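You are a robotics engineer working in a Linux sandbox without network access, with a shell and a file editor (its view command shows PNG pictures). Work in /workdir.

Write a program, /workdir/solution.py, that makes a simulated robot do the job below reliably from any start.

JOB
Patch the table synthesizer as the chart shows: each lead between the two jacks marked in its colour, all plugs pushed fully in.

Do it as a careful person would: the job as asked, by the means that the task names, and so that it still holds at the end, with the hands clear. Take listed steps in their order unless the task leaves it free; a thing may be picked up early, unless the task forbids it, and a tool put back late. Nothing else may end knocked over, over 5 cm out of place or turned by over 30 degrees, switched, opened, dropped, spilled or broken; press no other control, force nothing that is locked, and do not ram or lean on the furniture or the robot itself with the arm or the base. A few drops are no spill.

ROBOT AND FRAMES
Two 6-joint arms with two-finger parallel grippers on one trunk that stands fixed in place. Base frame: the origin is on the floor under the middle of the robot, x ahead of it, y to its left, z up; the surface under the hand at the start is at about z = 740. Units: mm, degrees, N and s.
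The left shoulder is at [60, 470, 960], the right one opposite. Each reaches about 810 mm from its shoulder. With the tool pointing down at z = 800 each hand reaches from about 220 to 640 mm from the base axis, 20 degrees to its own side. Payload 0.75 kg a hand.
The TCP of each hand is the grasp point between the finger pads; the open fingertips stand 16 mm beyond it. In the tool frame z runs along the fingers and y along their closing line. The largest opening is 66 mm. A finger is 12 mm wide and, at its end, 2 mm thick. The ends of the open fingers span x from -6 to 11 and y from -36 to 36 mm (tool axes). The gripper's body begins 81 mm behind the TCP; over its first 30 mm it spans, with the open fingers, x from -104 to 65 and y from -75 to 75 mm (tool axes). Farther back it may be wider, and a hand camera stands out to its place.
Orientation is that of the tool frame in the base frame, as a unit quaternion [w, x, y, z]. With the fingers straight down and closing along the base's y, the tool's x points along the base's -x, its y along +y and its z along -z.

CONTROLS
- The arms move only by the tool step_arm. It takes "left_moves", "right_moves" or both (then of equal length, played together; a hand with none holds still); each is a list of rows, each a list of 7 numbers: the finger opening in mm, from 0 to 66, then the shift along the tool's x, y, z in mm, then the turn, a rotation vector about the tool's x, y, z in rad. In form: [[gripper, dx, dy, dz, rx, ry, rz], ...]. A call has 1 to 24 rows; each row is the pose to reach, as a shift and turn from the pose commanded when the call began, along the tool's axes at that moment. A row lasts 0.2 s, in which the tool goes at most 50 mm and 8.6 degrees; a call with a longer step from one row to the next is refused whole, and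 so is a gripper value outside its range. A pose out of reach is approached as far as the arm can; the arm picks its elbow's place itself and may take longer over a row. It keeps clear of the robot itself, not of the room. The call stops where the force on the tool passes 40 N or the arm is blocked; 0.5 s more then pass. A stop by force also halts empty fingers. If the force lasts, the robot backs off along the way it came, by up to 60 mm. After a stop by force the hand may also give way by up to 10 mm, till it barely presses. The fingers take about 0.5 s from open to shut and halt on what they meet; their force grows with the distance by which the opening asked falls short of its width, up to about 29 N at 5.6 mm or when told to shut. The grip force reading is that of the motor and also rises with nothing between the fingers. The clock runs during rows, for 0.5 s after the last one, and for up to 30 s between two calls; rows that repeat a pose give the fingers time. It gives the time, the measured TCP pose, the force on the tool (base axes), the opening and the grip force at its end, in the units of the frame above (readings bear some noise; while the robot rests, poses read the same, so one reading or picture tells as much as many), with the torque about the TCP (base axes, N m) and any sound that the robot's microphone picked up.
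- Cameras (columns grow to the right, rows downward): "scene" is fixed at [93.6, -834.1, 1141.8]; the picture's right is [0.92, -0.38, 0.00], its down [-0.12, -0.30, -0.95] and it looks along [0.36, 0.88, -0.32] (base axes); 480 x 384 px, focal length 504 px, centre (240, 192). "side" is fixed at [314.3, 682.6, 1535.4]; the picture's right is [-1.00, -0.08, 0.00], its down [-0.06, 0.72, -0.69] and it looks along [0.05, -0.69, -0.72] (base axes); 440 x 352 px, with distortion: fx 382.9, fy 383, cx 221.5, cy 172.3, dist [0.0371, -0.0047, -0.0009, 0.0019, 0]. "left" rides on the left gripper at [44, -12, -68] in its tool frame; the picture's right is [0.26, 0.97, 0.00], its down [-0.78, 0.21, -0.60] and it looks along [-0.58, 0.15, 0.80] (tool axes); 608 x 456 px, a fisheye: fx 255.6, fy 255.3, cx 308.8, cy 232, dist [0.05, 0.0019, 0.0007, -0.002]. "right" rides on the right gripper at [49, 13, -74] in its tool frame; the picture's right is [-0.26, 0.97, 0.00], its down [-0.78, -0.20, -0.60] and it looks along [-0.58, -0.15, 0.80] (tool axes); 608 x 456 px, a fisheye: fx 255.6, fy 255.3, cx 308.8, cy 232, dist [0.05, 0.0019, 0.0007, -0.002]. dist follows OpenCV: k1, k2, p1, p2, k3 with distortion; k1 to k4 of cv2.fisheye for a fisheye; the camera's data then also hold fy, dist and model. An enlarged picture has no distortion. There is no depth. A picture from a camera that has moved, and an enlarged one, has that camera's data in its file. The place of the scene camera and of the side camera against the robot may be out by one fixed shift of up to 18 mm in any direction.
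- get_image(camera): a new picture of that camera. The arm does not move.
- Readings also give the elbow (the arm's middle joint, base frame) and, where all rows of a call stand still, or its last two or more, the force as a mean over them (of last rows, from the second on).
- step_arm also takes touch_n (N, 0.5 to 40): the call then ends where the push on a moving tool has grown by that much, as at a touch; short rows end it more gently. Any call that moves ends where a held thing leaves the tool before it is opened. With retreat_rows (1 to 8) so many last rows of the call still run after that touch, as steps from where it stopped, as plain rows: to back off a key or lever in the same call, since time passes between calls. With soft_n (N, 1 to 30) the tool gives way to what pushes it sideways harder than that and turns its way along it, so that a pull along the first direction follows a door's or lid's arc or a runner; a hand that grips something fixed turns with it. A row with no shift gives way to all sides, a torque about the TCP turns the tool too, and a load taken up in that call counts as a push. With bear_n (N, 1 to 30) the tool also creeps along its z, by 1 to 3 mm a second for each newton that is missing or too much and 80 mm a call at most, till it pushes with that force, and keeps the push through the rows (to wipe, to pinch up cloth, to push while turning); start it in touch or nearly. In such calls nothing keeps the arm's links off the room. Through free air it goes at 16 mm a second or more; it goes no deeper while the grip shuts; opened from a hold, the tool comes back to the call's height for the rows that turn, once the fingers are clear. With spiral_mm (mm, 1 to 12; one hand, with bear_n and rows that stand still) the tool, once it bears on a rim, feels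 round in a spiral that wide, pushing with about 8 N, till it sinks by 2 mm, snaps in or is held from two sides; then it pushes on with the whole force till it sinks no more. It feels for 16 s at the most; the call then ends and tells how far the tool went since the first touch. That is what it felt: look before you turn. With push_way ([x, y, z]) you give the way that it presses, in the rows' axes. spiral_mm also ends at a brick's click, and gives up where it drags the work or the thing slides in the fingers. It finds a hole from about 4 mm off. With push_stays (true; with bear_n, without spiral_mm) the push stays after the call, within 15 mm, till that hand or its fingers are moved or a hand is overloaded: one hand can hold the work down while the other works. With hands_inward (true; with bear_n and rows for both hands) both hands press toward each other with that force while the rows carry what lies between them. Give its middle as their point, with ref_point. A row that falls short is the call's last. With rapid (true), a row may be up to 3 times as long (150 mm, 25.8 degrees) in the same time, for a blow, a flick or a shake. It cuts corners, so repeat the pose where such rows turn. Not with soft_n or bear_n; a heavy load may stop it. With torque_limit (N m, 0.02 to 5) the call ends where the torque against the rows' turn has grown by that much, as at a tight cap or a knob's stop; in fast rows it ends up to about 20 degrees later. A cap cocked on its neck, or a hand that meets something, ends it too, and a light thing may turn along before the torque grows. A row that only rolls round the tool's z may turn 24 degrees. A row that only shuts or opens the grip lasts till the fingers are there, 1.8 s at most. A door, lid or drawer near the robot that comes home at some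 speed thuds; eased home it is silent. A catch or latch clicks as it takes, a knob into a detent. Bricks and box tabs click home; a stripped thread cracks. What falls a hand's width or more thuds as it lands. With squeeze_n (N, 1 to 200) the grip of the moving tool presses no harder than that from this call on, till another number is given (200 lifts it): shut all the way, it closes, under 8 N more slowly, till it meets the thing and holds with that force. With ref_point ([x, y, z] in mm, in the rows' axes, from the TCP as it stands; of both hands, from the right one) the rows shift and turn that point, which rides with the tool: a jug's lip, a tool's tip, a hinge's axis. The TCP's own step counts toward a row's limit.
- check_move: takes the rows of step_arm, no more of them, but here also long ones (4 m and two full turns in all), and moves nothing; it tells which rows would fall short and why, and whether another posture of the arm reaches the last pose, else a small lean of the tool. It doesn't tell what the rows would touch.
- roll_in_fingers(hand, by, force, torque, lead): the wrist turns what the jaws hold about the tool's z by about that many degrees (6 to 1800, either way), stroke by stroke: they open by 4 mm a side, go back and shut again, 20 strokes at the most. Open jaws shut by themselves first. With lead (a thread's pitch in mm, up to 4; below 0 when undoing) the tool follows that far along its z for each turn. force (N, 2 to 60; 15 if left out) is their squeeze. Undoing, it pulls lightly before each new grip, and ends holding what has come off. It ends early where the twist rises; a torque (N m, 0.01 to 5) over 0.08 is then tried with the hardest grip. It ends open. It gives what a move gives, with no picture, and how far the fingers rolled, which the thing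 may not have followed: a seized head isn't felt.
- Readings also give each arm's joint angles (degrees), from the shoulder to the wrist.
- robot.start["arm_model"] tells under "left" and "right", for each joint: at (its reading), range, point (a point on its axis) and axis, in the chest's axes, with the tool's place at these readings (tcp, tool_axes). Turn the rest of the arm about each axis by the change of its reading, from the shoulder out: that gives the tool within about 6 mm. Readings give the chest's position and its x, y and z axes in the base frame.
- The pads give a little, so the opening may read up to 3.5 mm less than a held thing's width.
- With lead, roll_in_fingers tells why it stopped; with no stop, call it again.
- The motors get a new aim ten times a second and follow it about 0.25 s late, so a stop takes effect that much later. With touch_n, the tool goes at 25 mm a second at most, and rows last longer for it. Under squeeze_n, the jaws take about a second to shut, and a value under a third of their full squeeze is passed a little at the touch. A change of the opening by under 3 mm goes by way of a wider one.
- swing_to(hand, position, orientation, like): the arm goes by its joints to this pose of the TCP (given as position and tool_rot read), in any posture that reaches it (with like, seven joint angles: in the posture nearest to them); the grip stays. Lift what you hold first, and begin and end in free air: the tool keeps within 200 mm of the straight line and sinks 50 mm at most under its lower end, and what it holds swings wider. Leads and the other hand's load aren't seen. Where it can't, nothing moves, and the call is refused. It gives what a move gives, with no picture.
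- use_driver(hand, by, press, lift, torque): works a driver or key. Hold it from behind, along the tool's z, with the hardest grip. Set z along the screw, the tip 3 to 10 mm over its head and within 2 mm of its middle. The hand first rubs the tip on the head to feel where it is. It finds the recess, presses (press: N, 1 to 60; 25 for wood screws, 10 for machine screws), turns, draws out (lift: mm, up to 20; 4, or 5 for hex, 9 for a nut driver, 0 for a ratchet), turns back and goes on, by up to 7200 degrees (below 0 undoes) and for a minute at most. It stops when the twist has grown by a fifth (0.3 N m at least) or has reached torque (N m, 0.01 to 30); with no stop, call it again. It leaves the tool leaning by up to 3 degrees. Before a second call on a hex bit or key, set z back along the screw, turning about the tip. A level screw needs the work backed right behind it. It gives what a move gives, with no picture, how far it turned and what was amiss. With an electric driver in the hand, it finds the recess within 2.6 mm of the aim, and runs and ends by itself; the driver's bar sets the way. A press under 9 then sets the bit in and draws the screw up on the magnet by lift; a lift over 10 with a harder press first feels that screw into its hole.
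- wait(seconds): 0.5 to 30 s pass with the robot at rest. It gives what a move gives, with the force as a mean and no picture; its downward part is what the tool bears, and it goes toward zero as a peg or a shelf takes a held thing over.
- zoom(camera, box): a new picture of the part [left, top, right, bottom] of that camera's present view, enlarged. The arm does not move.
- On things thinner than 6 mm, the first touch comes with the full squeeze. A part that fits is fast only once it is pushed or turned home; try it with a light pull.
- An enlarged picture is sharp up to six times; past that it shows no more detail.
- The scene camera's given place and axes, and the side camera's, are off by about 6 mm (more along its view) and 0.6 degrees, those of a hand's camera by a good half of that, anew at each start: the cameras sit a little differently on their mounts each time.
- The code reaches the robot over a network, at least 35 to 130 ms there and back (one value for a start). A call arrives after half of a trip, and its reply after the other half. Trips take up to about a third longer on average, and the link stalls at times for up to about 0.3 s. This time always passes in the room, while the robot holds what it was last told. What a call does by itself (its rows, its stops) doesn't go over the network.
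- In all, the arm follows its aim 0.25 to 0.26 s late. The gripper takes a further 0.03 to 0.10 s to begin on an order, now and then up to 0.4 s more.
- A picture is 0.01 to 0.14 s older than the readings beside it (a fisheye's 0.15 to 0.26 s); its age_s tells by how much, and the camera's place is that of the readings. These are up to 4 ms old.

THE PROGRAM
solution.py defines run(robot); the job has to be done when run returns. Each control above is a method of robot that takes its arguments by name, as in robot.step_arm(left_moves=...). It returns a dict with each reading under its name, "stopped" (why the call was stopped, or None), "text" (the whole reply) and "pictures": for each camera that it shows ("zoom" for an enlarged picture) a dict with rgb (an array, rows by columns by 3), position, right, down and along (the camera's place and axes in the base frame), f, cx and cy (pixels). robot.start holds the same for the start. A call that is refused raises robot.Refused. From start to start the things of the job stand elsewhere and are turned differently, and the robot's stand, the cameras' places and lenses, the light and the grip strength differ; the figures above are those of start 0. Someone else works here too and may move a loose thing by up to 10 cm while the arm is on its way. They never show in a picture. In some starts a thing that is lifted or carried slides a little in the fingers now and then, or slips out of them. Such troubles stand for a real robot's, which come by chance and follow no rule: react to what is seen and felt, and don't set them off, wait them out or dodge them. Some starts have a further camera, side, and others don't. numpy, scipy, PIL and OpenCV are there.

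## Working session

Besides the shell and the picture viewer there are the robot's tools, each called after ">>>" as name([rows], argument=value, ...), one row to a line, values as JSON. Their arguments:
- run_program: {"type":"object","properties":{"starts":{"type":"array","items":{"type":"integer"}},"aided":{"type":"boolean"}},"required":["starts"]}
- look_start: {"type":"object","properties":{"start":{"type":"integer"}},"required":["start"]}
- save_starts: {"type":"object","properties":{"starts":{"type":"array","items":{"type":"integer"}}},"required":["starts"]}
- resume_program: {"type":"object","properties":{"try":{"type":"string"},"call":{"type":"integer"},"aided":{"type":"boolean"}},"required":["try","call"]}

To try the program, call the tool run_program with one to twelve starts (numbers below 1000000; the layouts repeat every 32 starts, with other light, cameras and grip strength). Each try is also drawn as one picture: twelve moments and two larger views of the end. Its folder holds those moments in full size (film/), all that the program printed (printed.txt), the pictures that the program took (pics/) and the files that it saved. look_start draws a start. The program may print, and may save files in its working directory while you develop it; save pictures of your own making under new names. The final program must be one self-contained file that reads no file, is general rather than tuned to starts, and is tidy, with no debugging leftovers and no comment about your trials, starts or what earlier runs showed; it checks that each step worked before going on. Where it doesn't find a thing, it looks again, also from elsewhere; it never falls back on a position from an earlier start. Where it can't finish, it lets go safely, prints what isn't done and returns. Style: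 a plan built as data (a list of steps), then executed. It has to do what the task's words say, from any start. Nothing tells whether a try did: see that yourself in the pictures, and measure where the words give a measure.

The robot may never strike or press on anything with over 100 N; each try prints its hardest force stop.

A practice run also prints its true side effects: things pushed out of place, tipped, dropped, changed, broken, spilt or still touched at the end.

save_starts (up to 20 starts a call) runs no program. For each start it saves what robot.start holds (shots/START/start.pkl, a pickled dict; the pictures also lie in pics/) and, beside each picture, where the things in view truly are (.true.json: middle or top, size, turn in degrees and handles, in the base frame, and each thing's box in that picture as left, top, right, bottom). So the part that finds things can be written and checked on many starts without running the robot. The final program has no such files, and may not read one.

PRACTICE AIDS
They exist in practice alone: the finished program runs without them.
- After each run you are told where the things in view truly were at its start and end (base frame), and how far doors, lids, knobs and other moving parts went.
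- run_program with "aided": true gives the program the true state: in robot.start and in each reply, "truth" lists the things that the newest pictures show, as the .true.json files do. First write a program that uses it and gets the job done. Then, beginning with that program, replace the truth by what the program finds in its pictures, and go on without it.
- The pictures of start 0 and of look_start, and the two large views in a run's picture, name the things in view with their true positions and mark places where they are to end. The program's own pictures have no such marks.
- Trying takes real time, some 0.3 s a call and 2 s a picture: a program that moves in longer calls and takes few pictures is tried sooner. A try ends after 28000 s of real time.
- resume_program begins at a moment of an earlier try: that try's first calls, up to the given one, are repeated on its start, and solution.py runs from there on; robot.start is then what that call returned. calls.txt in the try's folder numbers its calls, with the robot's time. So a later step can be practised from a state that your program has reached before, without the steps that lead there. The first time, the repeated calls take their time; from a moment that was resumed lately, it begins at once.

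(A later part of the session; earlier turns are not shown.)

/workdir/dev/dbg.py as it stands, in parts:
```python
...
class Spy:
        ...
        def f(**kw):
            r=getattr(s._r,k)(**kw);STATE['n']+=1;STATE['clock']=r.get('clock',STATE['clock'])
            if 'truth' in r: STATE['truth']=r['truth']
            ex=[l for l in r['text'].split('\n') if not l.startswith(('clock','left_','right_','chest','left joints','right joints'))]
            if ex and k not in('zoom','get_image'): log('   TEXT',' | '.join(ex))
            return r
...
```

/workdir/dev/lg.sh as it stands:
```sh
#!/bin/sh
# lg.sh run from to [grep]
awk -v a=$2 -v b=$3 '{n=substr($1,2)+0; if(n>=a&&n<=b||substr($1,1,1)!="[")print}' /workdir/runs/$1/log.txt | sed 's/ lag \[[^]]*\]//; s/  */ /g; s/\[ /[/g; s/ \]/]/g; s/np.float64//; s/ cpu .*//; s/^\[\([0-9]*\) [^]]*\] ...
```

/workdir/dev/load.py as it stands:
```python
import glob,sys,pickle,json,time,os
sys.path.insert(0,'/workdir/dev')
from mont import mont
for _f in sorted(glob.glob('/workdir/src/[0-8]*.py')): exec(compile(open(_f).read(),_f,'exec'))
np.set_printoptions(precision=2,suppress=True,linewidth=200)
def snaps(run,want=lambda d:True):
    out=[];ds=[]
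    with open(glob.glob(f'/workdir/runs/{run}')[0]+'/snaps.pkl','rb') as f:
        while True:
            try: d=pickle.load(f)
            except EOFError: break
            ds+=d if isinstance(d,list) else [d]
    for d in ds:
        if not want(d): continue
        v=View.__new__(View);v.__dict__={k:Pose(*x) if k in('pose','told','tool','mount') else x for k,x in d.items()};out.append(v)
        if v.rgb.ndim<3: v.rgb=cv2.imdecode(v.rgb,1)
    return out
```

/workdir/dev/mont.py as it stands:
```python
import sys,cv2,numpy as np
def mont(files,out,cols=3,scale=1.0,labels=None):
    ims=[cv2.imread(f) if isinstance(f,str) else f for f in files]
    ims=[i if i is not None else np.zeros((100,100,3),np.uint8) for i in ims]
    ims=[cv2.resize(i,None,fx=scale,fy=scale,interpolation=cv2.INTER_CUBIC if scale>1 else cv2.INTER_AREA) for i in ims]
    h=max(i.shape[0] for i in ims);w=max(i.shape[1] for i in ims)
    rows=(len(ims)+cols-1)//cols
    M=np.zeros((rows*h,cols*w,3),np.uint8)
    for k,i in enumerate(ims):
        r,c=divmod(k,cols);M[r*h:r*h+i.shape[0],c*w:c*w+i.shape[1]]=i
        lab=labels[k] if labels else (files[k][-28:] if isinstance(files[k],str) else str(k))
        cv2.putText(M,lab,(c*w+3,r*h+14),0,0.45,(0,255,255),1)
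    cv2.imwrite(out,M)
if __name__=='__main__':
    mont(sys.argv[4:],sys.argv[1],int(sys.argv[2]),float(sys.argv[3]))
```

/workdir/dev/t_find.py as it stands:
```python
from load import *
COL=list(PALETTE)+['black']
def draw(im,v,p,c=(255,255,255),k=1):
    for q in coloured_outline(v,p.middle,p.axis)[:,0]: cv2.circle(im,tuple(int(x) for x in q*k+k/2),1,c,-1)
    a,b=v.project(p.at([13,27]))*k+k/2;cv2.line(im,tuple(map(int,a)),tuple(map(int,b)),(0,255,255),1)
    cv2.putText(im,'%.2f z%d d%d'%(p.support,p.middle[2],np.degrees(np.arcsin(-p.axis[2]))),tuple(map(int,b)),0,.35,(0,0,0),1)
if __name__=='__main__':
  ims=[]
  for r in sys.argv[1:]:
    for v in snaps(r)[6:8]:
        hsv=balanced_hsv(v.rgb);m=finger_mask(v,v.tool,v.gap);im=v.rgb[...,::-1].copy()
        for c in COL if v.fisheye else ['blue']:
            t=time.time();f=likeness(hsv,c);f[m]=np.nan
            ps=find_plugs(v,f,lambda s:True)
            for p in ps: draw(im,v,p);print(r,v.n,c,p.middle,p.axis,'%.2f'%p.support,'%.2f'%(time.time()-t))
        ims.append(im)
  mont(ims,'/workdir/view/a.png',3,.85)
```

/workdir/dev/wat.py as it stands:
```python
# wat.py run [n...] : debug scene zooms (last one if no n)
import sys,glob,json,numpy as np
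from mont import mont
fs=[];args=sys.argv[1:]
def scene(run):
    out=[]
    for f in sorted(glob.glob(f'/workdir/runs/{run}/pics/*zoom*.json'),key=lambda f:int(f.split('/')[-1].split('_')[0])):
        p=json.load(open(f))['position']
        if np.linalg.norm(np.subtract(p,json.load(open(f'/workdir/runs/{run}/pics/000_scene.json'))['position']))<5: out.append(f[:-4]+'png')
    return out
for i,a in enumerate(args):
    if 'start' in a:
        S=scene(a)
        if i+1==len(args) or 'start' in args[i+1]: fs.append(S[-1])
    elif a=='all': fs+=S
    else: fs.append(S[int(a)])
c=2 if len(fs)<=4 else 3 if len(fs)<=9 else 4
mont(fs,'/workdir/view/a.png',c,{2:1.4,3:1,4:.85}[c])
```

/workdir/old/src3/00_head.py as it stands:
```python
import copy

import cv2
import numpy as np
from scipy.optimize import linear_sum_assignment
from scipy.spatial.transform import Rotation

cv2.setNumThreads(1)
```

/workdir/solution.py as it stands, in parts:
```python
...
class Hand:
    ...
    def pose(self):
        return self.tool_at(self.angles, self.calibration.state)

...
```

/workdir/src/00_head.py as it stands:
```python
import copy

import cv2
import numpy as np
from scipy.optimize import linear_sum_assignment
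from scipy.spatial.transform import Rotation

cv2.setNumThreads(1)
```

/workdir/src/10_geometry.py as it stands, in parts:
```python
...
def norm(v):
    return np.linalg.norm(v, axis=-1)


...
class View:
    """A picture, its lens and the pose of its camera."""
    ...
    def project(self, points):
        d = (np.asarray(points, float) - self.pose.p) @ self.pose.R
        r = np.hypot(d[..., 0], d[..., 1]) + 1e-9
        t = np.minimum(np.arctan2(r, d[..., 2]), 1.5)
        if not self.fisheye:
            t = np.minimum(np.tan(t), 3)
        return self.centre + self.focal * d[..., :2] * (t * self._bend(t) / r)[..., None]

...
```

View /workdir/view/a.png

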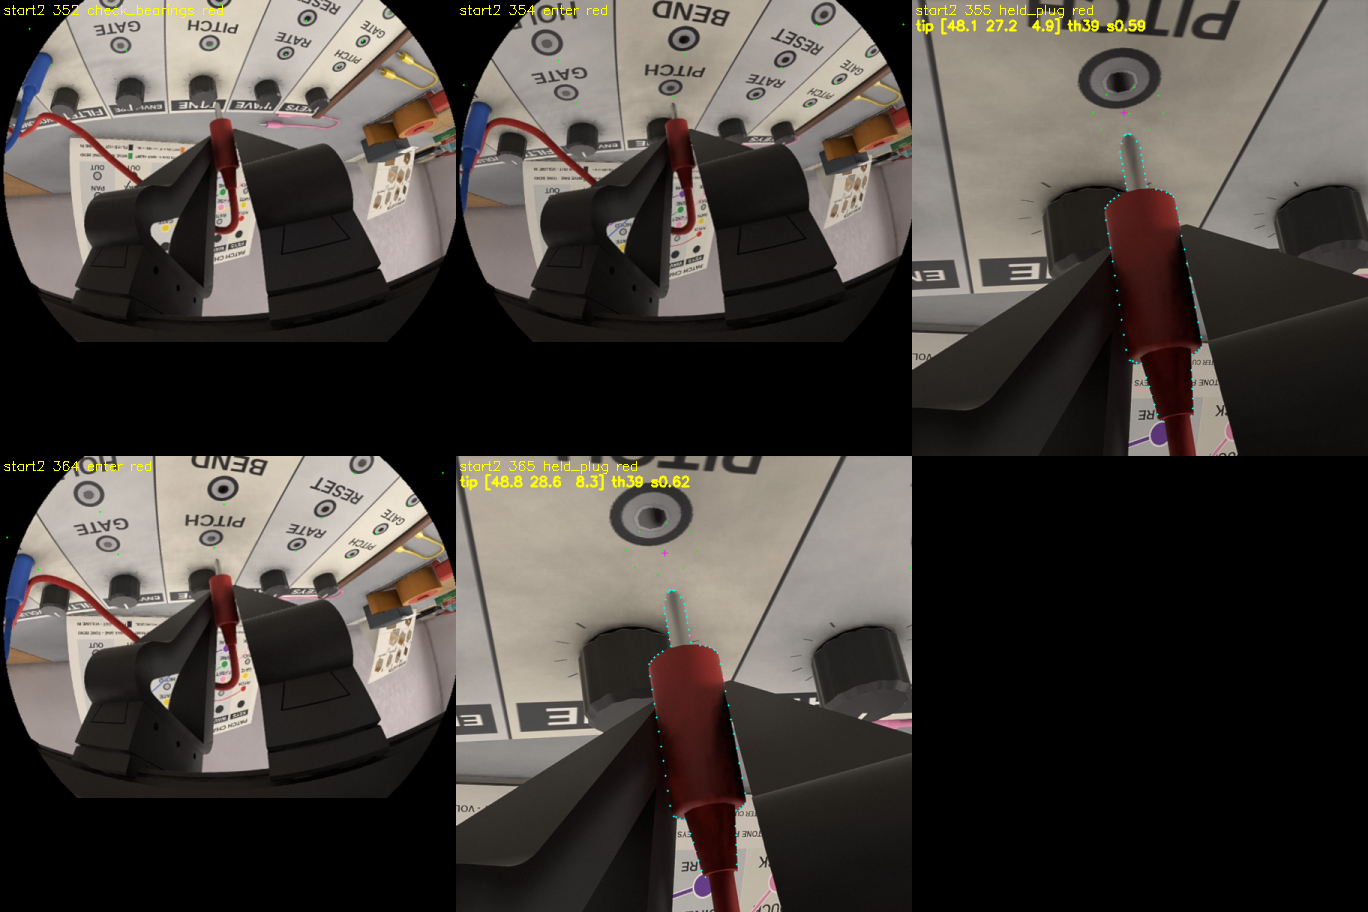

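```bash
cd /workdir/dev; grep -n "TEXT" ../runs/016_start*/log.txt | grep -v "TEXT stops so far: [0-9]*$" | grep -v "snap" | cut -c9-220 | head -20; sed -i 's/| grep -E/| grep -v "TEXT stops so far: [0-9]*$" | grep -E/' lg.sh; W=150 sh lg.sh 016_start2 315 345 'move|TEXT' | sed 's/strain [0-9.]* //'; echo; W=150 sh lg.sh 016_start19 373 382 'move|TEXT'| sed 's/strain [0-9.]* //'
```

```text
016_start14/log.txt:300:[222 258.3 624]    TEXT stops so far: 1 | stopped in row 5 (left hand): the arm was blocked; the commanded pose is now the measured one
016_start14/log.txt:520:[332 388.1 1046]    TEXT right hand out of reach, approached as far as the arm can: row 16 (row 16: joint 3 at its end (1 is at the shoulder); short by 6.0 mm and 1.0 degrees) | stops so f
016_start14/log.txt:525:[335 390.4 1050]    TEXT right hand out of reach, approached as far as the arm can: row 2 (row 2: the arm is stretched; short by 47.0 mm and 3.0 degrees) | stops so far: 1
016_start14/log.txt:529:[337 391.4 1052]    TEXT right hand out of reach, approached as far as the arm can: row 1 (row 1: the arm is stretched; short by 39.0 mm and 1.0 degrees) | stops so far: 1
016_start14/log.txt:533:[339 392.4 1055]    TEXT right hand out of reach, approached as far as the arm can: row 1 (row 1: the arm is stretched; short by 38.0 mm and 2.0 degrees) | stops so far: 1
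016_start14/log.txt:534:[340 393.1 1056]    TEXT right hand out of reach, approached as far as the arm can: row 1 (row 1: the arm is stretched; short by 8.0 mm and 4.0 degrees) | stops so far: 1
016_start14/log.txt:538:[343 397.0 1061]    TEXT right hand out of reach, approached as far as the arm can: row 4 (row 4: the arm is stretched; short by 8.0 mm and 7.0 degrees) | stops so far: 1
016_start14/log.txt:539:[344 401.3 1066]    TEXT right hand out of reach, approached as far as the arm can: row 18 (row 18: joint 2 at its end (1 is at the shoulder); short by 3.0 mm and 4.0 degrees) | stops so f
016_start14/log.txt:540:[345 403.0 1067]    TEXT right hand out of reach, approached as far as the arm can: row 6 (row 6: joint 2 at its end (1 is at the shoulder); short by 4.0 mm and 8.0 degrees) | stops so far
016_start14/log.txt:542:[346 407.1 1071]    TEXT stops so far: 2, the hardest at 40 N
016_start14/log.txt:544:[347 408.0 1072]    TEXT stops so far: 2, the hardest at 40 N
016_start14/log.txt:546:[348 409.0 1074]    TEXT stops so far: 2, the hardest at 40 N
016_start14/log.txt:548:[349 409.9 1076]    TEXT stops so far: 2, the hardest at 40 N
016_start14/log.txt:553:[350 414.5 1087]    TEXT stops so far: 2, the hardest at 40 N
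016_start14/log.txt:554:[351 417.9 1096]    TEXT stops so far: 2, the hardest at 40 N
016_start14/log.txt:557:[353 418.9 1100]    TEXT stops so far: 2, the hardest at 40 N
016_start14/log.txt:559:[354 421.2 1108]    TEXT stops so far: 2, the hardest at 40 N
016_start14/log.txt:561:[355 422.2 1112]    TEXT stops so far: 2, the hardest at 40 N
016_start14/log.txt:563:[356 423.1 1115]    TEXT stops so far: 2, the hardest at 40 N
016_start14/log.txt:568:[358 426.0 1125]    TEXT stops so far: 2, the hardest at 40 N
316 r move [-38.7 -26.6 28.1] err [2.4 -1.1 0.2] [-0.3 -0.1 -0.5] F [2.3, -6.5, 1.9] gap 10.5 32.4 {'pace': 3}
317 r move [-39.8 -25.8 24.3] err [1.3 -0.4 0.3] [-0.1 -0.3 0.5] F [3.3, -4.1, 8.9] gap 10.5 33.2 {'pace': 3, 'push': array([-0., -0., -2.]
318 r move [-40.8 -25.7 22.8] err [0.4 -0.2 -0.5] [-0.2 0. 0.1] F [4.1, -7.6, 2.9] gap 10.5 32.9 {'pace': 3, 'push': array([-2.26, 0.75, -3
319 r move [-40.8 -25.9 21.9] err [0.3 -0.4 0.1] [-0.1 -0.2 0.1] F [3.5, -3.7, 5.6] gap 10.5 32.9 {'pace': 3, 'push': array([-0.54, 0.51, -
320 r move [-40. -25.4 15.3] err [1.1 0.1 4.4] [-0.2 -0.4 0.4] F [1.4, -6.6, 15.8] gap 10.5 32.6 {'pace': 3, 'push': array([-0., -0., -10.]
321 TEXT heard: snap
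321 r move [-40.7 -25.8 11.3] err [0.4 -0.3 0.4] [-0.3 -0.3 0.8] F [4.7, -1.1, 17.3] gap 10.5 32.7 {'pace': 3, 'push': array([-0., -0., -16
322 r move [-40.7 -25.9 11.6] err [-0. -0.2 0.3] [0.1 -0. 0.2] F [6.2, 2.6, 0.6] gap 10.5 32.9 {'push': array([0., 0., 0.])}
323 r move [-39.8 -27.8 11.3] err [0. 0. 0.] [0. 0. 0.] F [6.8, -1.5, 0.2] gap 19.2 0.2 {'opening': 21}
324 TEXT stops so far: 1 | stopped in row 6 (right hand): the arm was blocked; the commanded pose is now the measured one
324 r move [-85.8 -55.6 36.3] err [11.1 -16.4 -73.9] [-5.3 1.5 -0.2] F [-0.5, -1.9, 1.9] gap 20.7 0.0 {'pace': 25}
327 r move [35.4 -292.9 130.3] err [1.4 -0.7 -5.9] [0.5 0.6 -0.] F [0.6, 0.8, 1.0] gap 66.0 0.2 {'rest': 1, 'opening': 66}
330 r move [-30.7 -263.8 -19.5] err [-3.7 3.4 -3.1] [-0.1 0.2 0.5] F [0.9, 0.5, 1.0] gap 32.1 0.0 {'rest': 1, 'opening': 32}
332 r move [-28.8 -267.6 -34.] err [-1.1 -1.2 -1.7] [-0.2 0.5 0.2] F [-2.9, -0.5, 1.0] gap 21.0 0.1 {'opening': 21, 'pace': 12}
333 r move [-29.7 -267.6 -51.4] err [-1.9 -1.2 -1.1] [-0.1 0.7 -0.2] F [-3.1, -2.7, 7.0] gap 20.7 0.2 {'pace': 8, 'push': array([0., 0., 0.
334 r move [-27. -265.5 -50.2] err [0.7 0.9 0.1] [-0.1 0.1 -0.2] F [-0.4, -0.4, -1.5] gap 21.0 0.0 {'pace': 8, 'push': array([2. , 1.23, 1.
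335 r move [-25.1 -263.7 -49.6] err [0. 0. 0.] [0. 0. 0.] F [2.6, 1.8, 0.0] gap 10.5 32.8 {'opening': 0}
336 r move [-24.5 -263.5 -16.3] err [0.6 0.2 -1.7] [-0.1 0.2 -0.2] F [-0.3, 0.3, -3.9] gap 10.5 32.9 {'pace': 20}
338 r move [-16.1 -194. 35.2] err [-0.1 -1. -2.8] [0.2 0.2 -0.] F [1.6, -0.2, 2.0] gap 10.5 33.0 {'rest': 1, 'pace': 30}
340 r move [-14.4 -192.7 13.4] err [1.6 -0.7 -1.6] [0.3 0.1 -0.1] F [1.4, -0.4, 2.0] gap 11.4 6.1 {'squeeze_n': 4, 'rest': 1}
341 r move [-13.9 -188.3 -19.3] err [2.1 -3.8 -0.3] [-0.2 0. -0.3] F [-3.9, -4.6, 1.7] gap 11.7 3.7 {'pace': 6, 'push': array([0., 0., 0.])
342 r move [-14.5 -196.6 -18.4] err [1.5 -0.6 -1.4] [-0. -0. -0.2] F [4.1, 1.8, -2.6] gap 10.5 33.4 {'squeeze_n': 200, 'pace': 6}
343 r move [-16.7 -199.2 51.8] err [-0.7 0.8 -1.2] [-0. -0. -0.] F [-0.6, 0.1, -2.5] gap 10.5 33.0 
345 r move [-18.2 -200.7 269.7] err [-1.5 -1.4 -0.3] [-0.5 0.2 0.2] F [3.8, 2.6, 0.2] gap 10.5 33.3 {'pace': 30}

373 r move [28. -141.8 37.2] err [-1.5 -1.7 -2.] [-0.5 0.2 -0.2] F [-3.7, -2.3, 1.5] gap 21.0 0.1 {'rest': 1, 'opening': 21}
375 r move [40.1 -139.6 26.1] err [-0.4 0.5 -0.1] [-0.1 0.1 -0.1] F [-4.1, -3.7, 2.4] gap 21.0 0.1 {'opening': 21, 'pace': 12}
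376 r move [52.4 -139.4 12.3] err [0.4 0.6 -0.1] [-0.1 0.1 -0.2] F [-3.5, -2.6, 1.6] gap 21.0 0.1 {'pace': 8, 'push': array([0., 0., 0.])}
377 r move [53.1 -139.6 11.8] err [0. 0. 0.] [0. 0. 0.] F [-7.3, -5.4, 7.1] gap 10.6 29.0 {'opening': 0}
378 TEXT heard: pop
378 r move [52.6 -138.2 49.] err [-0.5 1.3 -2.8] [0.1 0.1 0.2] F [0.0, 0.2, -3.5] gap 10.6 28.9 {'pace': 6, 'push': array([0., 0., 0.])}
380 r move [51.4 -139.5 266.6] err [-1.2 -1.3 -3.4] [0.1 0.2 -0.2] F [-0.7, 0.0, -3.4] gap 10.6 29.1 {'pace': 30}
382 r move [-9.1 -240.3 270.1] err [0.9 -0.3 0.1] [0.3 -0. 0.3] F [3.4, 2.5, 1.3] gap 10.6 28.6 {'pace': 30}
```

```bash
cd /workdir/dev; sed -i 's/grep -v "TEXT stops so far: \[0-9\]\*\$"/grep -Ev "TEXT stops so far: [0-9]*(, the hardest at [0-9]* N)?$"/' lg.sh; W=150 sh lg.sh 016_start14 216 224 'move|TEXT' | sed 's/strain [0-9.]* //'; echo;  W=190 sh lg.sh 016_start14 331 337 'move|TEXT|<< grasp|near'; ls ../runs/016_start2/pics | grep -E "^(28[0-9]|32[0-9])_.*png"; python3 - <<'E'
from mont import mont
import glob
def g(r,n): return glob.glob(f'/workdir/runs/016_start{r}/pics/{n:03d}_*.png')[0]
for r,ns in ((14,range(218,226)),): print([f.split('/')[-1] for n in ns for f in glob.glob(f'/workdir/runs/016_start{r}/pics/{n:03d}_*.png')])
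E
```

```text
216 l move [51.2 -84.5 23.] err [-0.5 0.6 -1.1] [-0.1 -0. -0.2] F [5.7, -11.5, -0.6] gap 10.6 32.8 {'pace': 3, 'push': array([-0.13, 0.97, 
217 TEXT heard: snap
217 l move [51.5 -85.4 12.4] err [-0.3 -0.4 -0.] [0.4 -0.1 -0.4] F [-9.0, 11.0, 15.6] gap 10.6 32.7 {'pace': 3, 'push': array([-0., -0., -1
218 l move [51.3 -85.1 12.6] err [-0.2 0.3 0.2] [-0. -0.3 -0.] F [2.4, -6.0, 2.6] gap 10.6 32.9 {'push': array([0., 0., 0.])}
219 l move [50.8 -83.4 10.6] err [0. 0. 0.] [0. 0. 0.] F [2.0, -4.5, -2.0] gap 20.5 0.0 {'opening': 21}
220 l move [-3.8 -58.3 94.] err [4.4 5.8 -11.8] [1.5 0.2 0.3] F [4.7, -0.6, -6.4] gap 20.1 0.1 {'pace': 25}
222 TEXT stops so far: 1 | stopped in row 5 (left hand): the arm was blocked; the commanded pose is now the measured one
222 l move [-5.2 -23.7 82.9] err [-44.8 -321.2 -54.4] [30.2 -28.7 -97.6] F [-2.0, 2.8, -0.4] gap 65.7 0.1 {'rest': 1, 'opening': 66}

331 << plugs_near [r, [218.95 -161.74 -49.5], orange] -> [Plug([226.7 -177.2 -48.7] [0.99 0.12 0.06] th87 s0.91), Plug([227.4 -156.6 -49.5] [0.86 0.51 0.] th90 s0.84)]
331 << grasp [l, Plug([226.7 -177.2 -48.7] [0.99 0.12 0.06] th87 s0.91)] -> [inf, None]
331 << grasp [r, Plug([226.7 -177.2 -48.7] [0.99 0.12 0.06] th87 s0.91)] -> [4.0, Pose([222. -182. -38.] z[0.04 0.13 -0.99])]
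331 << grasp [l, Plug([227.4 -156.6 -49.5] [0.86 0.51 0.] th90 s0.84)] -> [inf, None]
331 << grasp [r, Plug([227.4 -156.6 -49.5] [0.86 0.51 0.] th90 s0.84)] -> [14.0, Pose([222. -158. -39.] z[0.14 0. -0.99])]
331 << grasp [r, Plug([226.7 -177.2 -48.7] [0.99 0.12 0.06] th87 s0.91)] -> [4.0, Pose([222. -182. -38.] z[0.04 0.13 -0.99])]
332 TEXT right hand out of reach, approached as far as the arm can: row 16 (row 16: joint 3 at its end (1 is at the shoulder); short by 6.0 mm and 1.0 degrees) | stops so far: 1
333 r move [221.7 -184.7 92.4] err [-2.3 -0.5 109.5] [-0.6 1.6 0.6] F [10.4, 5.1, 0.8] gap 31.9 0.0 strain 2.4 {'rest': 1, 'opening': 32}
334 << plugs_near [r, [226.65 -177.17 -48.74], orange] -> [Plug([231.3 -153.8 -47.5] [0.82 0.55 -0.16] th101 s0.95), Plug([230.6 -174.2 -48.] [0.99 0.11 0.12] th83 s0.88)]
334 << grasp [r, Plug([230.6 -174.2 -48.] [0.99 0.11 0.12] th83 s0.88)] -> [5.1, Pose([226. -180. -37.] z[0.05 0.27 -0.96])]
335 TEXT right hand out of reach, approached as far as the arm can: row 2 (row 2: the arm is stretched; short by 47.0 mm and 3.0 degrees) | stops so far: 1
335 r move [225.2 -186.6 165.2] err [-3.1 -0. 182.3] [-4.6 -1.4 0.3] F [-6.6, -2.3, -0.8] gap 31.9 0.1 strain inf {'rest': 1, 'opening': 32}
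336 << plugs_near [r, [230.6 -174.24 -47.99], orange] -> [Plug([244.4 -142.6 -47.9] [0.83 0.55 -0.13] th99 s0.89), Plug([243.9 -164.7 -46.] [0.94 0.19 -0.29] th107 s0.87)]
336 << grasp [r, Plug([243.9 -164.7 -46.] [0.94 0.19 -0.29] th107 s0.87)] -> [5.6, Pose([238. -169. -38.] z[0.21 0.18 -0.96])]
337 TEXT right hand out of reach, approached as far as the arm can: row 1 (row 1: the arm is stretched; short by 39.0 mm and 1.0 degrees) | stops so far: 1
337 r move [221.2 -188.9 156.6] err [-12.9 -16.2 174.6] [-0.1 9.8 1.5] F [-18.7, -8.5, -6.2] gap 31.9 0.1 strain inf {'rest': 1, 'opening': 32}
280_right.png
281_zoom.png
320_right.png
322_right.png
323_zoom.png
['218_zoom.png']
```

```bash
cd /workdir/dev; cat > cl.py <<'E'
import pickle,sys,numpy as np,glob
np.set_printoptions(precision=0,suppress=True,linewidth=200)
def calls(run):
    with open(glob.glob(f'/workdir/runs/{run}')[0]+'/calls.pkl','rb') as f:
        while True:
            try: yield pickle.load(f)
            except EOFError: return
if __name__=='__main__':
  for c in calls(sys.argv[1]):
    if int(sys.argv[2])<=c['n']<=int(sys.argv[3]):
        A=np.degrees(c['aims']);print(c['n'],c['by'],len(A),'aims',A[0],A[len(A)//2],A[-1],'->',np.array(c['reply'][c['hand']+'_joint angles']))
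E
python3 cl.py 016_start14 329 346; python3 -c "
import pickle;print(pickle.load(open('../shots/14/start.pkl','rb'))['arm_model']['right']['range'])"; grep -n "watch\|zoom" ../runs/016_start14/calls.txt | grep scene | awk '{print $1}' | tr '\n' ' ' | cut -c1-900; sed -n 2,3p ../runs/016_start14/calls.txt | cut -c1-200
```

```text
329 travel 27 aims [ -28.    6.  100.   -4.   70. -120.] [-28.   8. 101. -15.  64. -18.] [-28.   9. 103. -24.  56.  69.] -> [ 28.   9.   0. 103.  24.  57. -69.]
333 travel 22 aims [-28.   7. 101. -23.  59.  68.] [-26.  39.  52. -12.  81. 141.] [-26.  60.  45. -10.  67. 161.] -> [  26.   57.    0.   28.    9.   88. -159.]
335 travel 6 aims [-25.  55.  45. -12.  70. 162.] [-23.  54.  52. -18.  63. 167.] [-23.  57.  52. -18.  60. 168.] -> [  25.   54.    0.   19.   12.   95. -160.]
337 travel 10 aims [-24.  52.  52. -16.  63. 166.] [-27.  48.  50.  -9.  65. 160.] [-28.  55.  56.  -7.  51. 160.] -> [  25.   56.    0.   19.   12.   96. -159.]
341 travel 49 aims [-27.  51.  55.  -8.  57. 159.] [-25.  53.  39. -15.  78.   3.] [ -25.   60.   45.  -18.   63. -162.] -> [  27.   53.    0.   36.   10.   82. -102.]
345 close_on 47 aims [ -25.   59.   46.  -17.   63. -171.] [-26.  55.  42. -13.  73.   7.] [ -25.   62.   43.  -18.   62. -163.] -> [25. 63.  0. 18. 14. 91. 88.]
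346 close_on 17 aims [-25.  59.  23. -15.  87. -92.] [ -25.   61.   37.  -16.   72. -127.] [ -26.   65.   41.  -18.   62. -163.] -> [ 26.  65.   0.  40.  17.  62. 163.]
[[-175.0, 175.0], [-104.0, 70.0], [0.0, 0.0], [2.0, 178.0], [-175.0, 175.0], [-105.0, 126.0], [-175.0, 175.0]]
2 4.5 s step_arm
3 4.6 s get_image
```

```bash
cd /workdir/dev; python3 wat.py 016_start14 0 1 2 3 4 20 21 22 23 24 25 26
```

```text
(no output)
```

View /workdir/view/a.png

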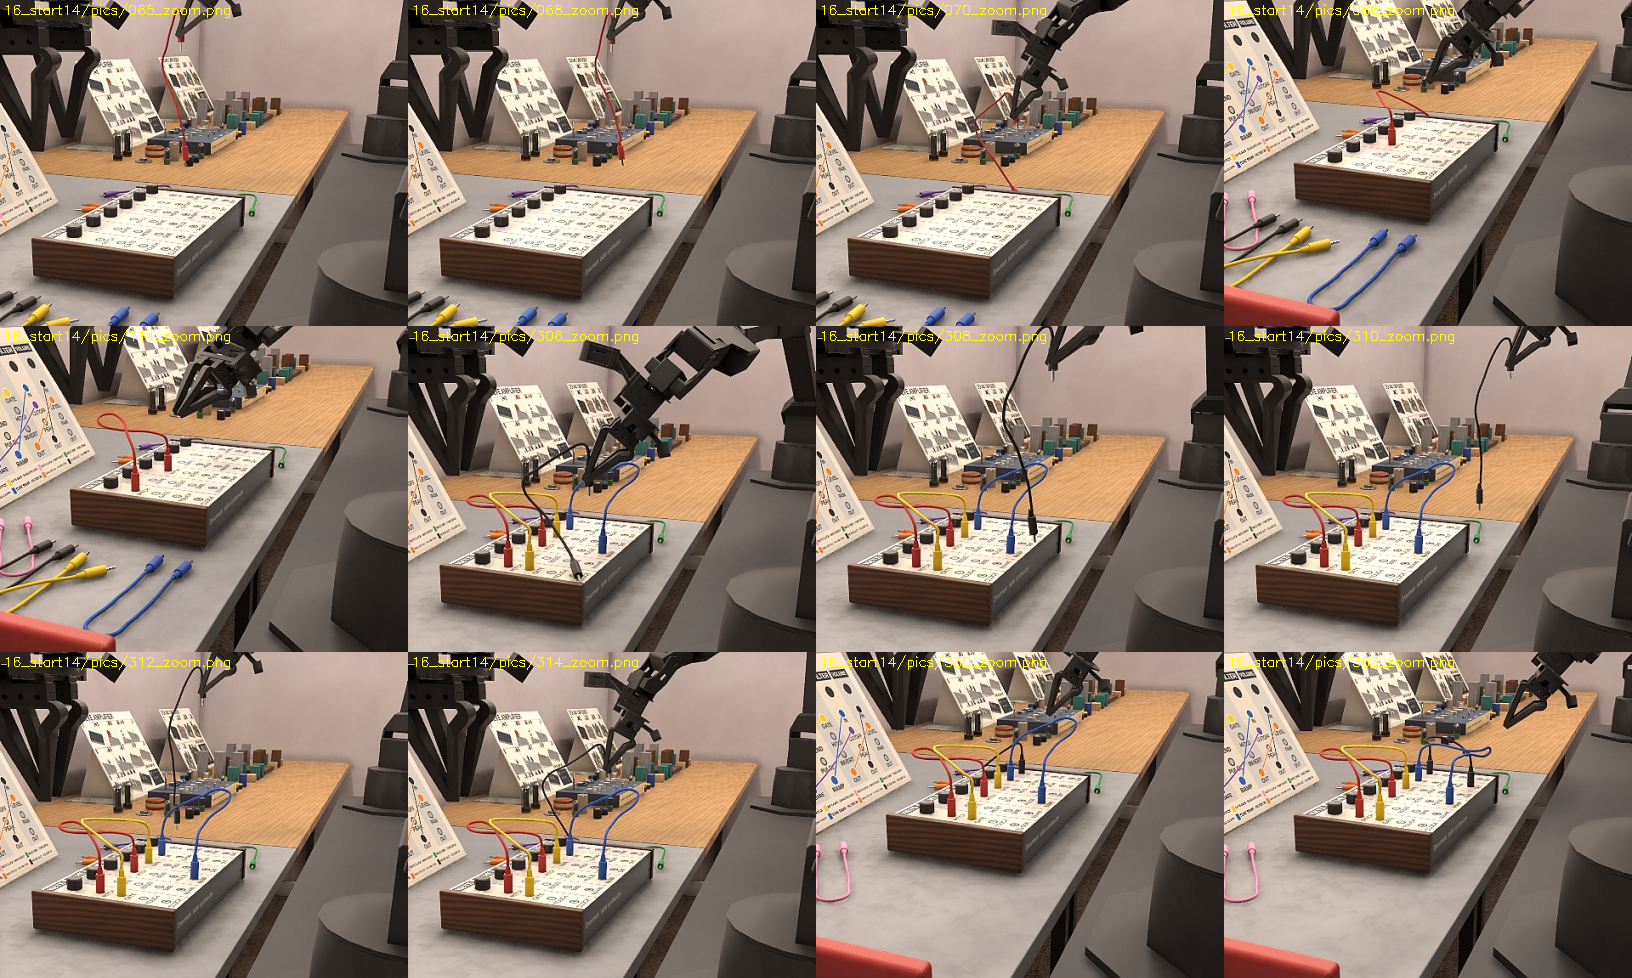

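```bash
cd /workdir; cat > dev/r1.py <<'E'
def run(robot):
    import numpy as np
    st=robot.start
    cams=['scene','side']
    for hand in ('left','right'):
        p=np.array(st[hand+'_position'])
        if abs(p[1])<350: break
    for cam in cams:
        try: v=View(robot.get_image(camera=cam)['pictures'][cam])
        except Exception as e: continue
        X=p+[-40,0,30];u=v.project(X);h=140*v.focal[0]/norm(X-v.pose.p)
        H,W=v.rgb.shape[:2]
        robot.zoom(camera=cam,box=[int(x) for x in (max(0,u[0]-h*1.25),max(0,u[1]-h),min(W,u[0]+h*1.25),min(H,u[1]+h))])
    robot.get_image(camera=hand)
E
cat src/00_head.py src/10_geometry.py dev/r1.py > solution.py
```

```text
(no output)
```

>>> resume_program(try="016_start14", call=220)

```text
start 14: the program ran to its end; ended at 257 s after 5 calls; force stops 0; side effects: patch blue lead is still touched; picture: runs/017_start14/film.png
truly, at the start (base frame, mm): red patch lead middle [432.0, -313.0, 744.0]; red plug middle [394.0, -225.0, 746.0], turned -165.0 degrees; red plug middle [429.0, -217.0, 746.0], turned -168.0 degrees; yellow patch lead middle [458.0, 392.0, 745.0]; yellow plug middle [409.0, 316.0, 746.0], turned -39.0 degrees; yellow plug middle [444.0, 298.0, 747.0], turned -28.0 degrees; pink patch lead middle [537.0, 297.0, 743.0]; pink plug middle [580.0, 210.0, 746.0], turned 142.0 degrees; pink plug middle [611.0, 233.0, 746.0], turned -155.0 degrees; green patch lead middle [338.0, -338.0, 743.0]; green plug middle [304.0, -247.0, 746.0], turned 29.0 degrees; green plug middle [342.0, -241.0, 746.0], turned 177.0 degrees; purple patch lead middle [558.0, -352.0, 743.0]; purple plug middle [583.0, -258.0, 746.0], turned 130.0 degrees; purple plug middle [617.0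, -275.0, 746.0], turned -5.0 degrees; blue patch lead middle [342.0, 365.0, 743.0]
truly, at the end (base frame, mm): red patch lead middle [470.0, 99.0, 861.0]; red plug middle [433.0, 155.0, 807.0], turned -2.0 degrees; red plug middle [429.0, 44.0, 807.0], turned 3.0 degrees; yellow patch lead middle [451.0, 78.0, 865.0]; yellow plug middle [427.0, -12.0, 807.0], turned -3.0 degrees; yellow plug middle [401.0, 156.0, 807.0], turned -19.0 degrees; pink patch lead middle [537.0, 297.0, 743.0]; pink plug middle [580.0, 210.0, 746.0], turned 72.0 degrees; pink plug middle [611.0, 233.0, 746.0], turned -157.0 degrees; green patch lead middle [338.0, -338.0, 743.0]; green plug middle [304.0, -247.0, 746.0], turned 29.0 degrees; green plug middle [342.0, -241.0, 746.0], turned 177.0 degrees; purple patch lead middle [558.0, -352.0, 743.0]; purple plug middle [583.0, -258.0, 746.0], turned 130.0 degrees; purple plug middle [617.0, -275.0, 746.0], turned -5.0 degrees; blue patch lead middle [342.0, -34.0, 880.0]
```

```bash
cd /workdir; ls runs/017_start14/pics/*.png | tail -8; python3 dev/mont.py view/a.png 3 1.2 $(ls runs/017_start14/pics/*zoom.png | tail -2) $(ls runs/017_start14/pics/*left.png | tail -1)
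```

```text
runs/017_start14/pics/253_scene.png
runs/017_start14/pics/254_zoom.png
runs/017_start14/pics/255_side.png
runs/017_start14/pics/256_zoom.png
runs/017_start14/pics/257_left.png
```

View /workdir/view/a.png

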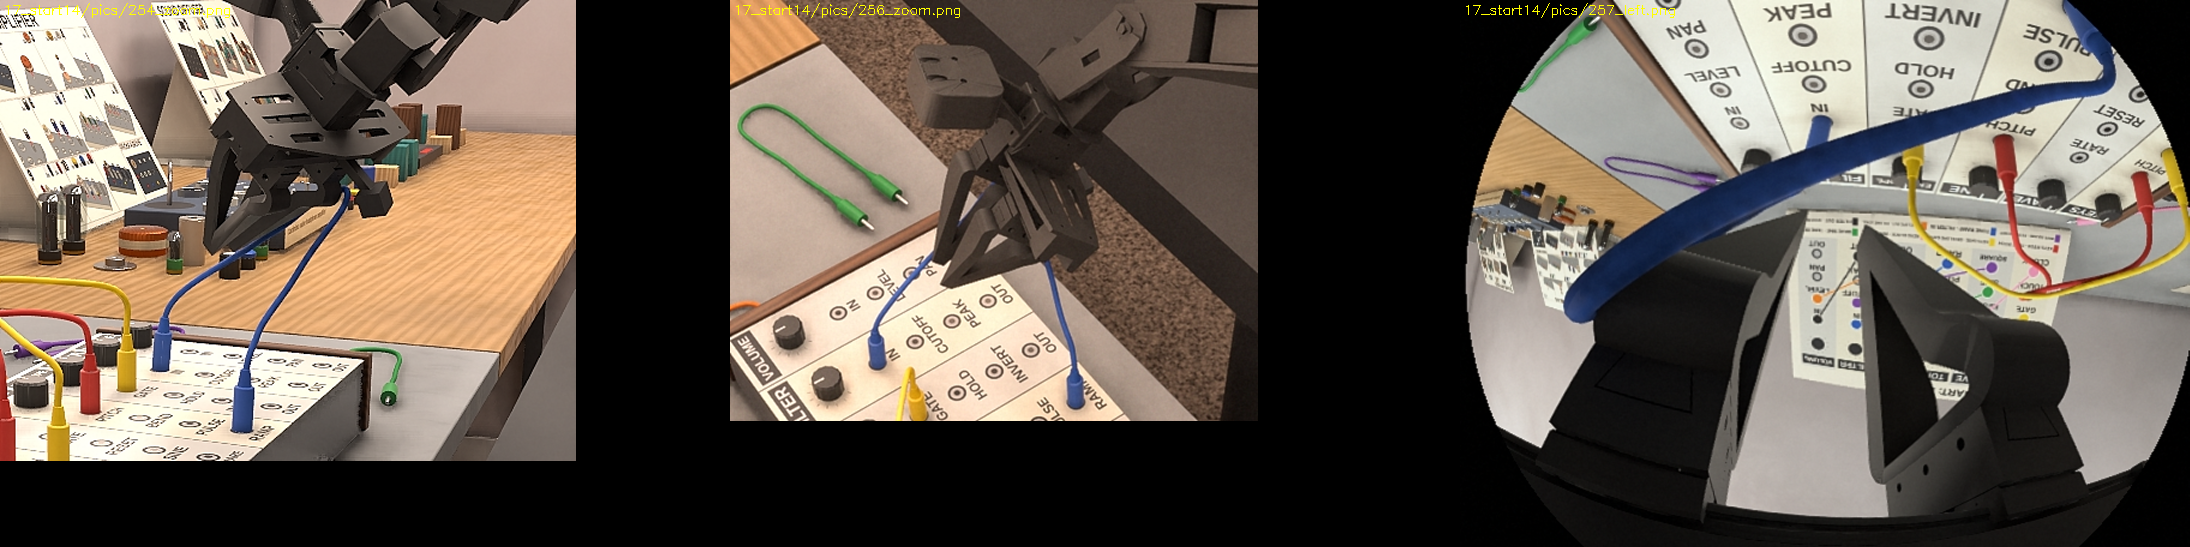

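```bash
cd /workdir/dev; W=130 sh lg.sh 016_start14 390 441 'held_plug'; W=130 sh lg.sh 016_start19 165 187 'held_plug|<< ledge'; python3 show.py 016_start14 394 404-405 441 016_start19 174 181 595 016_start29 240 254 016_start2 259-260 681
```

```text
394 << held_plug [r, 40] -> Plug([5.6 0. 8.] [0.75 -0.01 0.66] th48 s0.66)
405 << held_plug [r, 48.5] -> Plug([5.3 -0.8 10.3] [0.86 0.01 -0.5] th120 s0.41)
430 << held_plug [r, 40] -> Plug([5.9 0. 5.5] [0.68 -0. 0.73] th43 s0.69)
441 << held_plug [r, 42.9] -> Plug([3.7 -0.3 8.5] [0.96 -0.01 -0.27] th106 s0.45)
167 << ledge [l, 1] -> [[80. 180. 3.], -90]
174 << held_plug [l, 40] -> Plug([15.1 0.1 15.4] [0.91 0.01 0.42] th65 s0.48)
174 << ledge [l, 1] -> [[80. 180. 3.], -90]
181 << held_plug [l, 40] -> Plug([14.7 -0.1 16.2] [0.77 0.01 0.64] th50 s0.53)
186 << held_plug [l, 50.2] -> Plug([14.7 0. 16.6] [0.81 0. 0.58] th54 s0.57)
```

View /workdir/view/a.png

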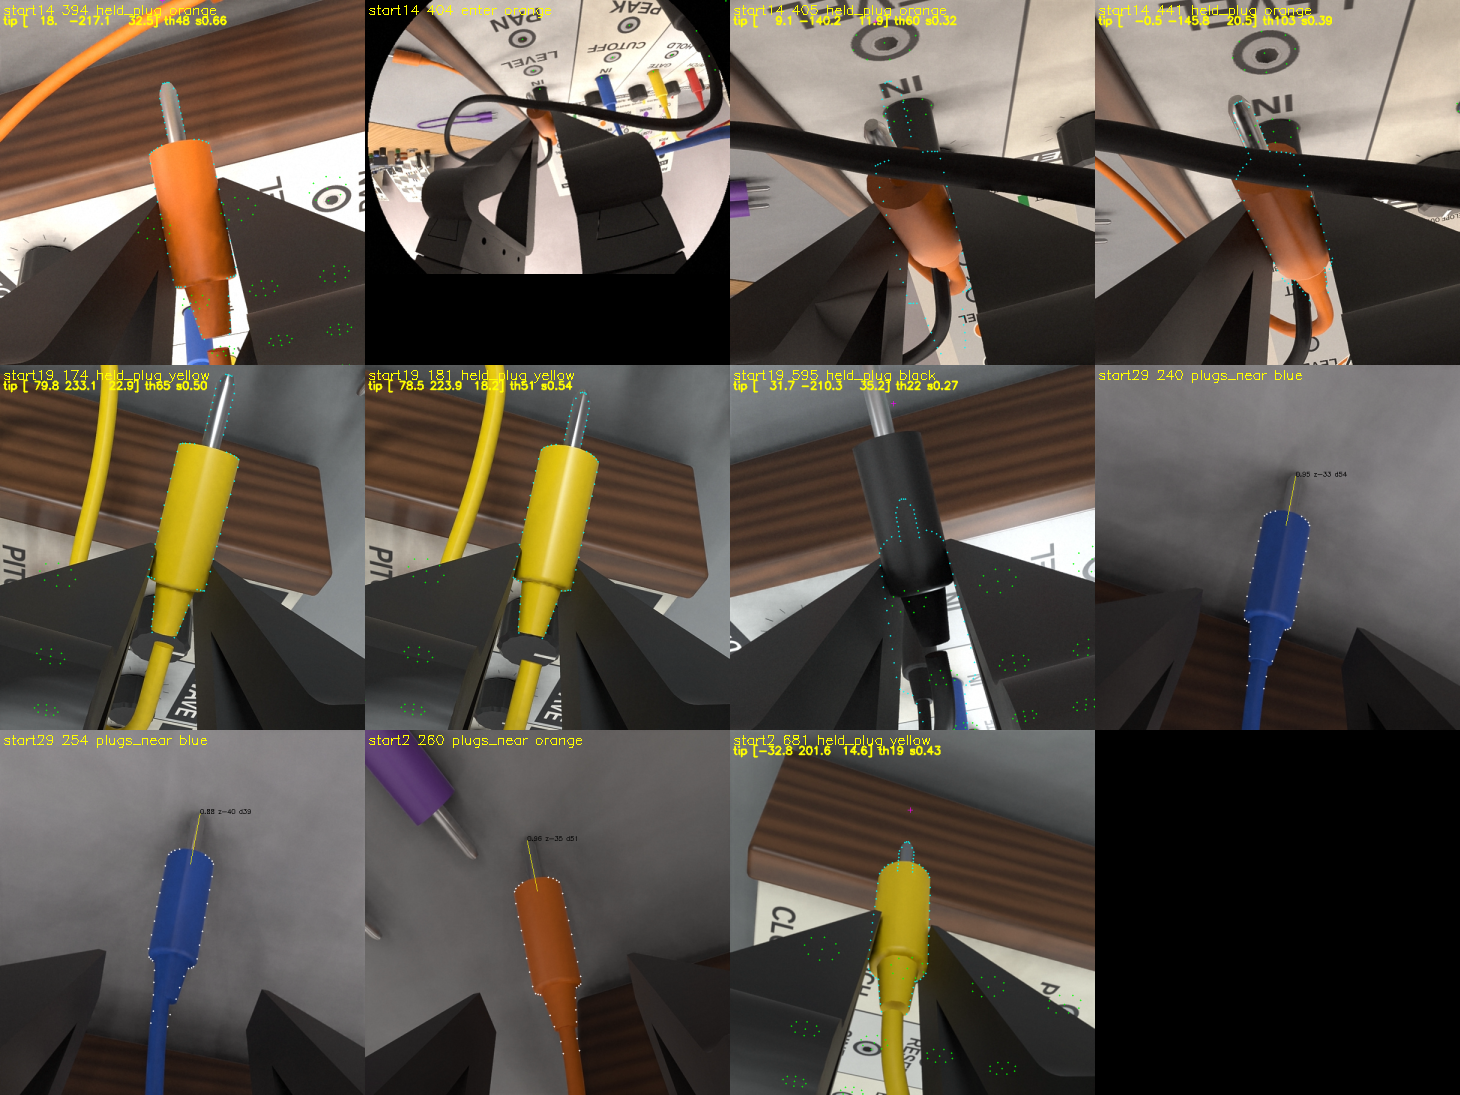

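```bash
cd /workdir/dev; W=130 sh lg.sh 016_start14 400 404 'move'; python3 - <<'E'
from load import *
import subprocess
ims=[np.ascontiguousarray(v.rgb[:380,:,::-1]) for v in snaps('016_start14',lambda d:d['n'] in(402,404,438))]
run='016_start14';out=[]
for f in sorted(glob.glob(f'/workdir/runs/{run}/pics/*zoom*.json'),key=lambda f:int(f.split('/')[-1].split('_')[0])):
    if np.linalg.norm(np.subtract(json.load(open(f))['position'],json.load(open(f'/workdir/runs/{run}/pics/000_scene.json'))['position']))<5: out.append(f[:-4]+'png')
for i in (33,34,35): ims.append(cv2.resize(cv2.imread(out[i])[(120 if i==33 else 50):(290 if i==33 else 220),130:400],None,fx=2.25,fy=2.25,interpolation=cv2.INTER_CUBIC))
mont(ims,'/workdir/view/a.png',3,.9)
E
```

```text
401 r move [20.3 -141.2 70.3] err [0.3 -1.5 -1.7] [-0.3 -0.3 -0.1] F [-1.3, -0.7, 1.1] gap 10.6 33.0 strain 0.0 {'rest': 1, 'pace'
403 r move [20.8 -139. 35.4] err [0.8 0.6 0.4] [0.1 -0.4 0.1] F [0.4, 0.7, 1.9] gap 10.6 33.2 strain 0.0 {'pace': 15, 'rest': 1}
```

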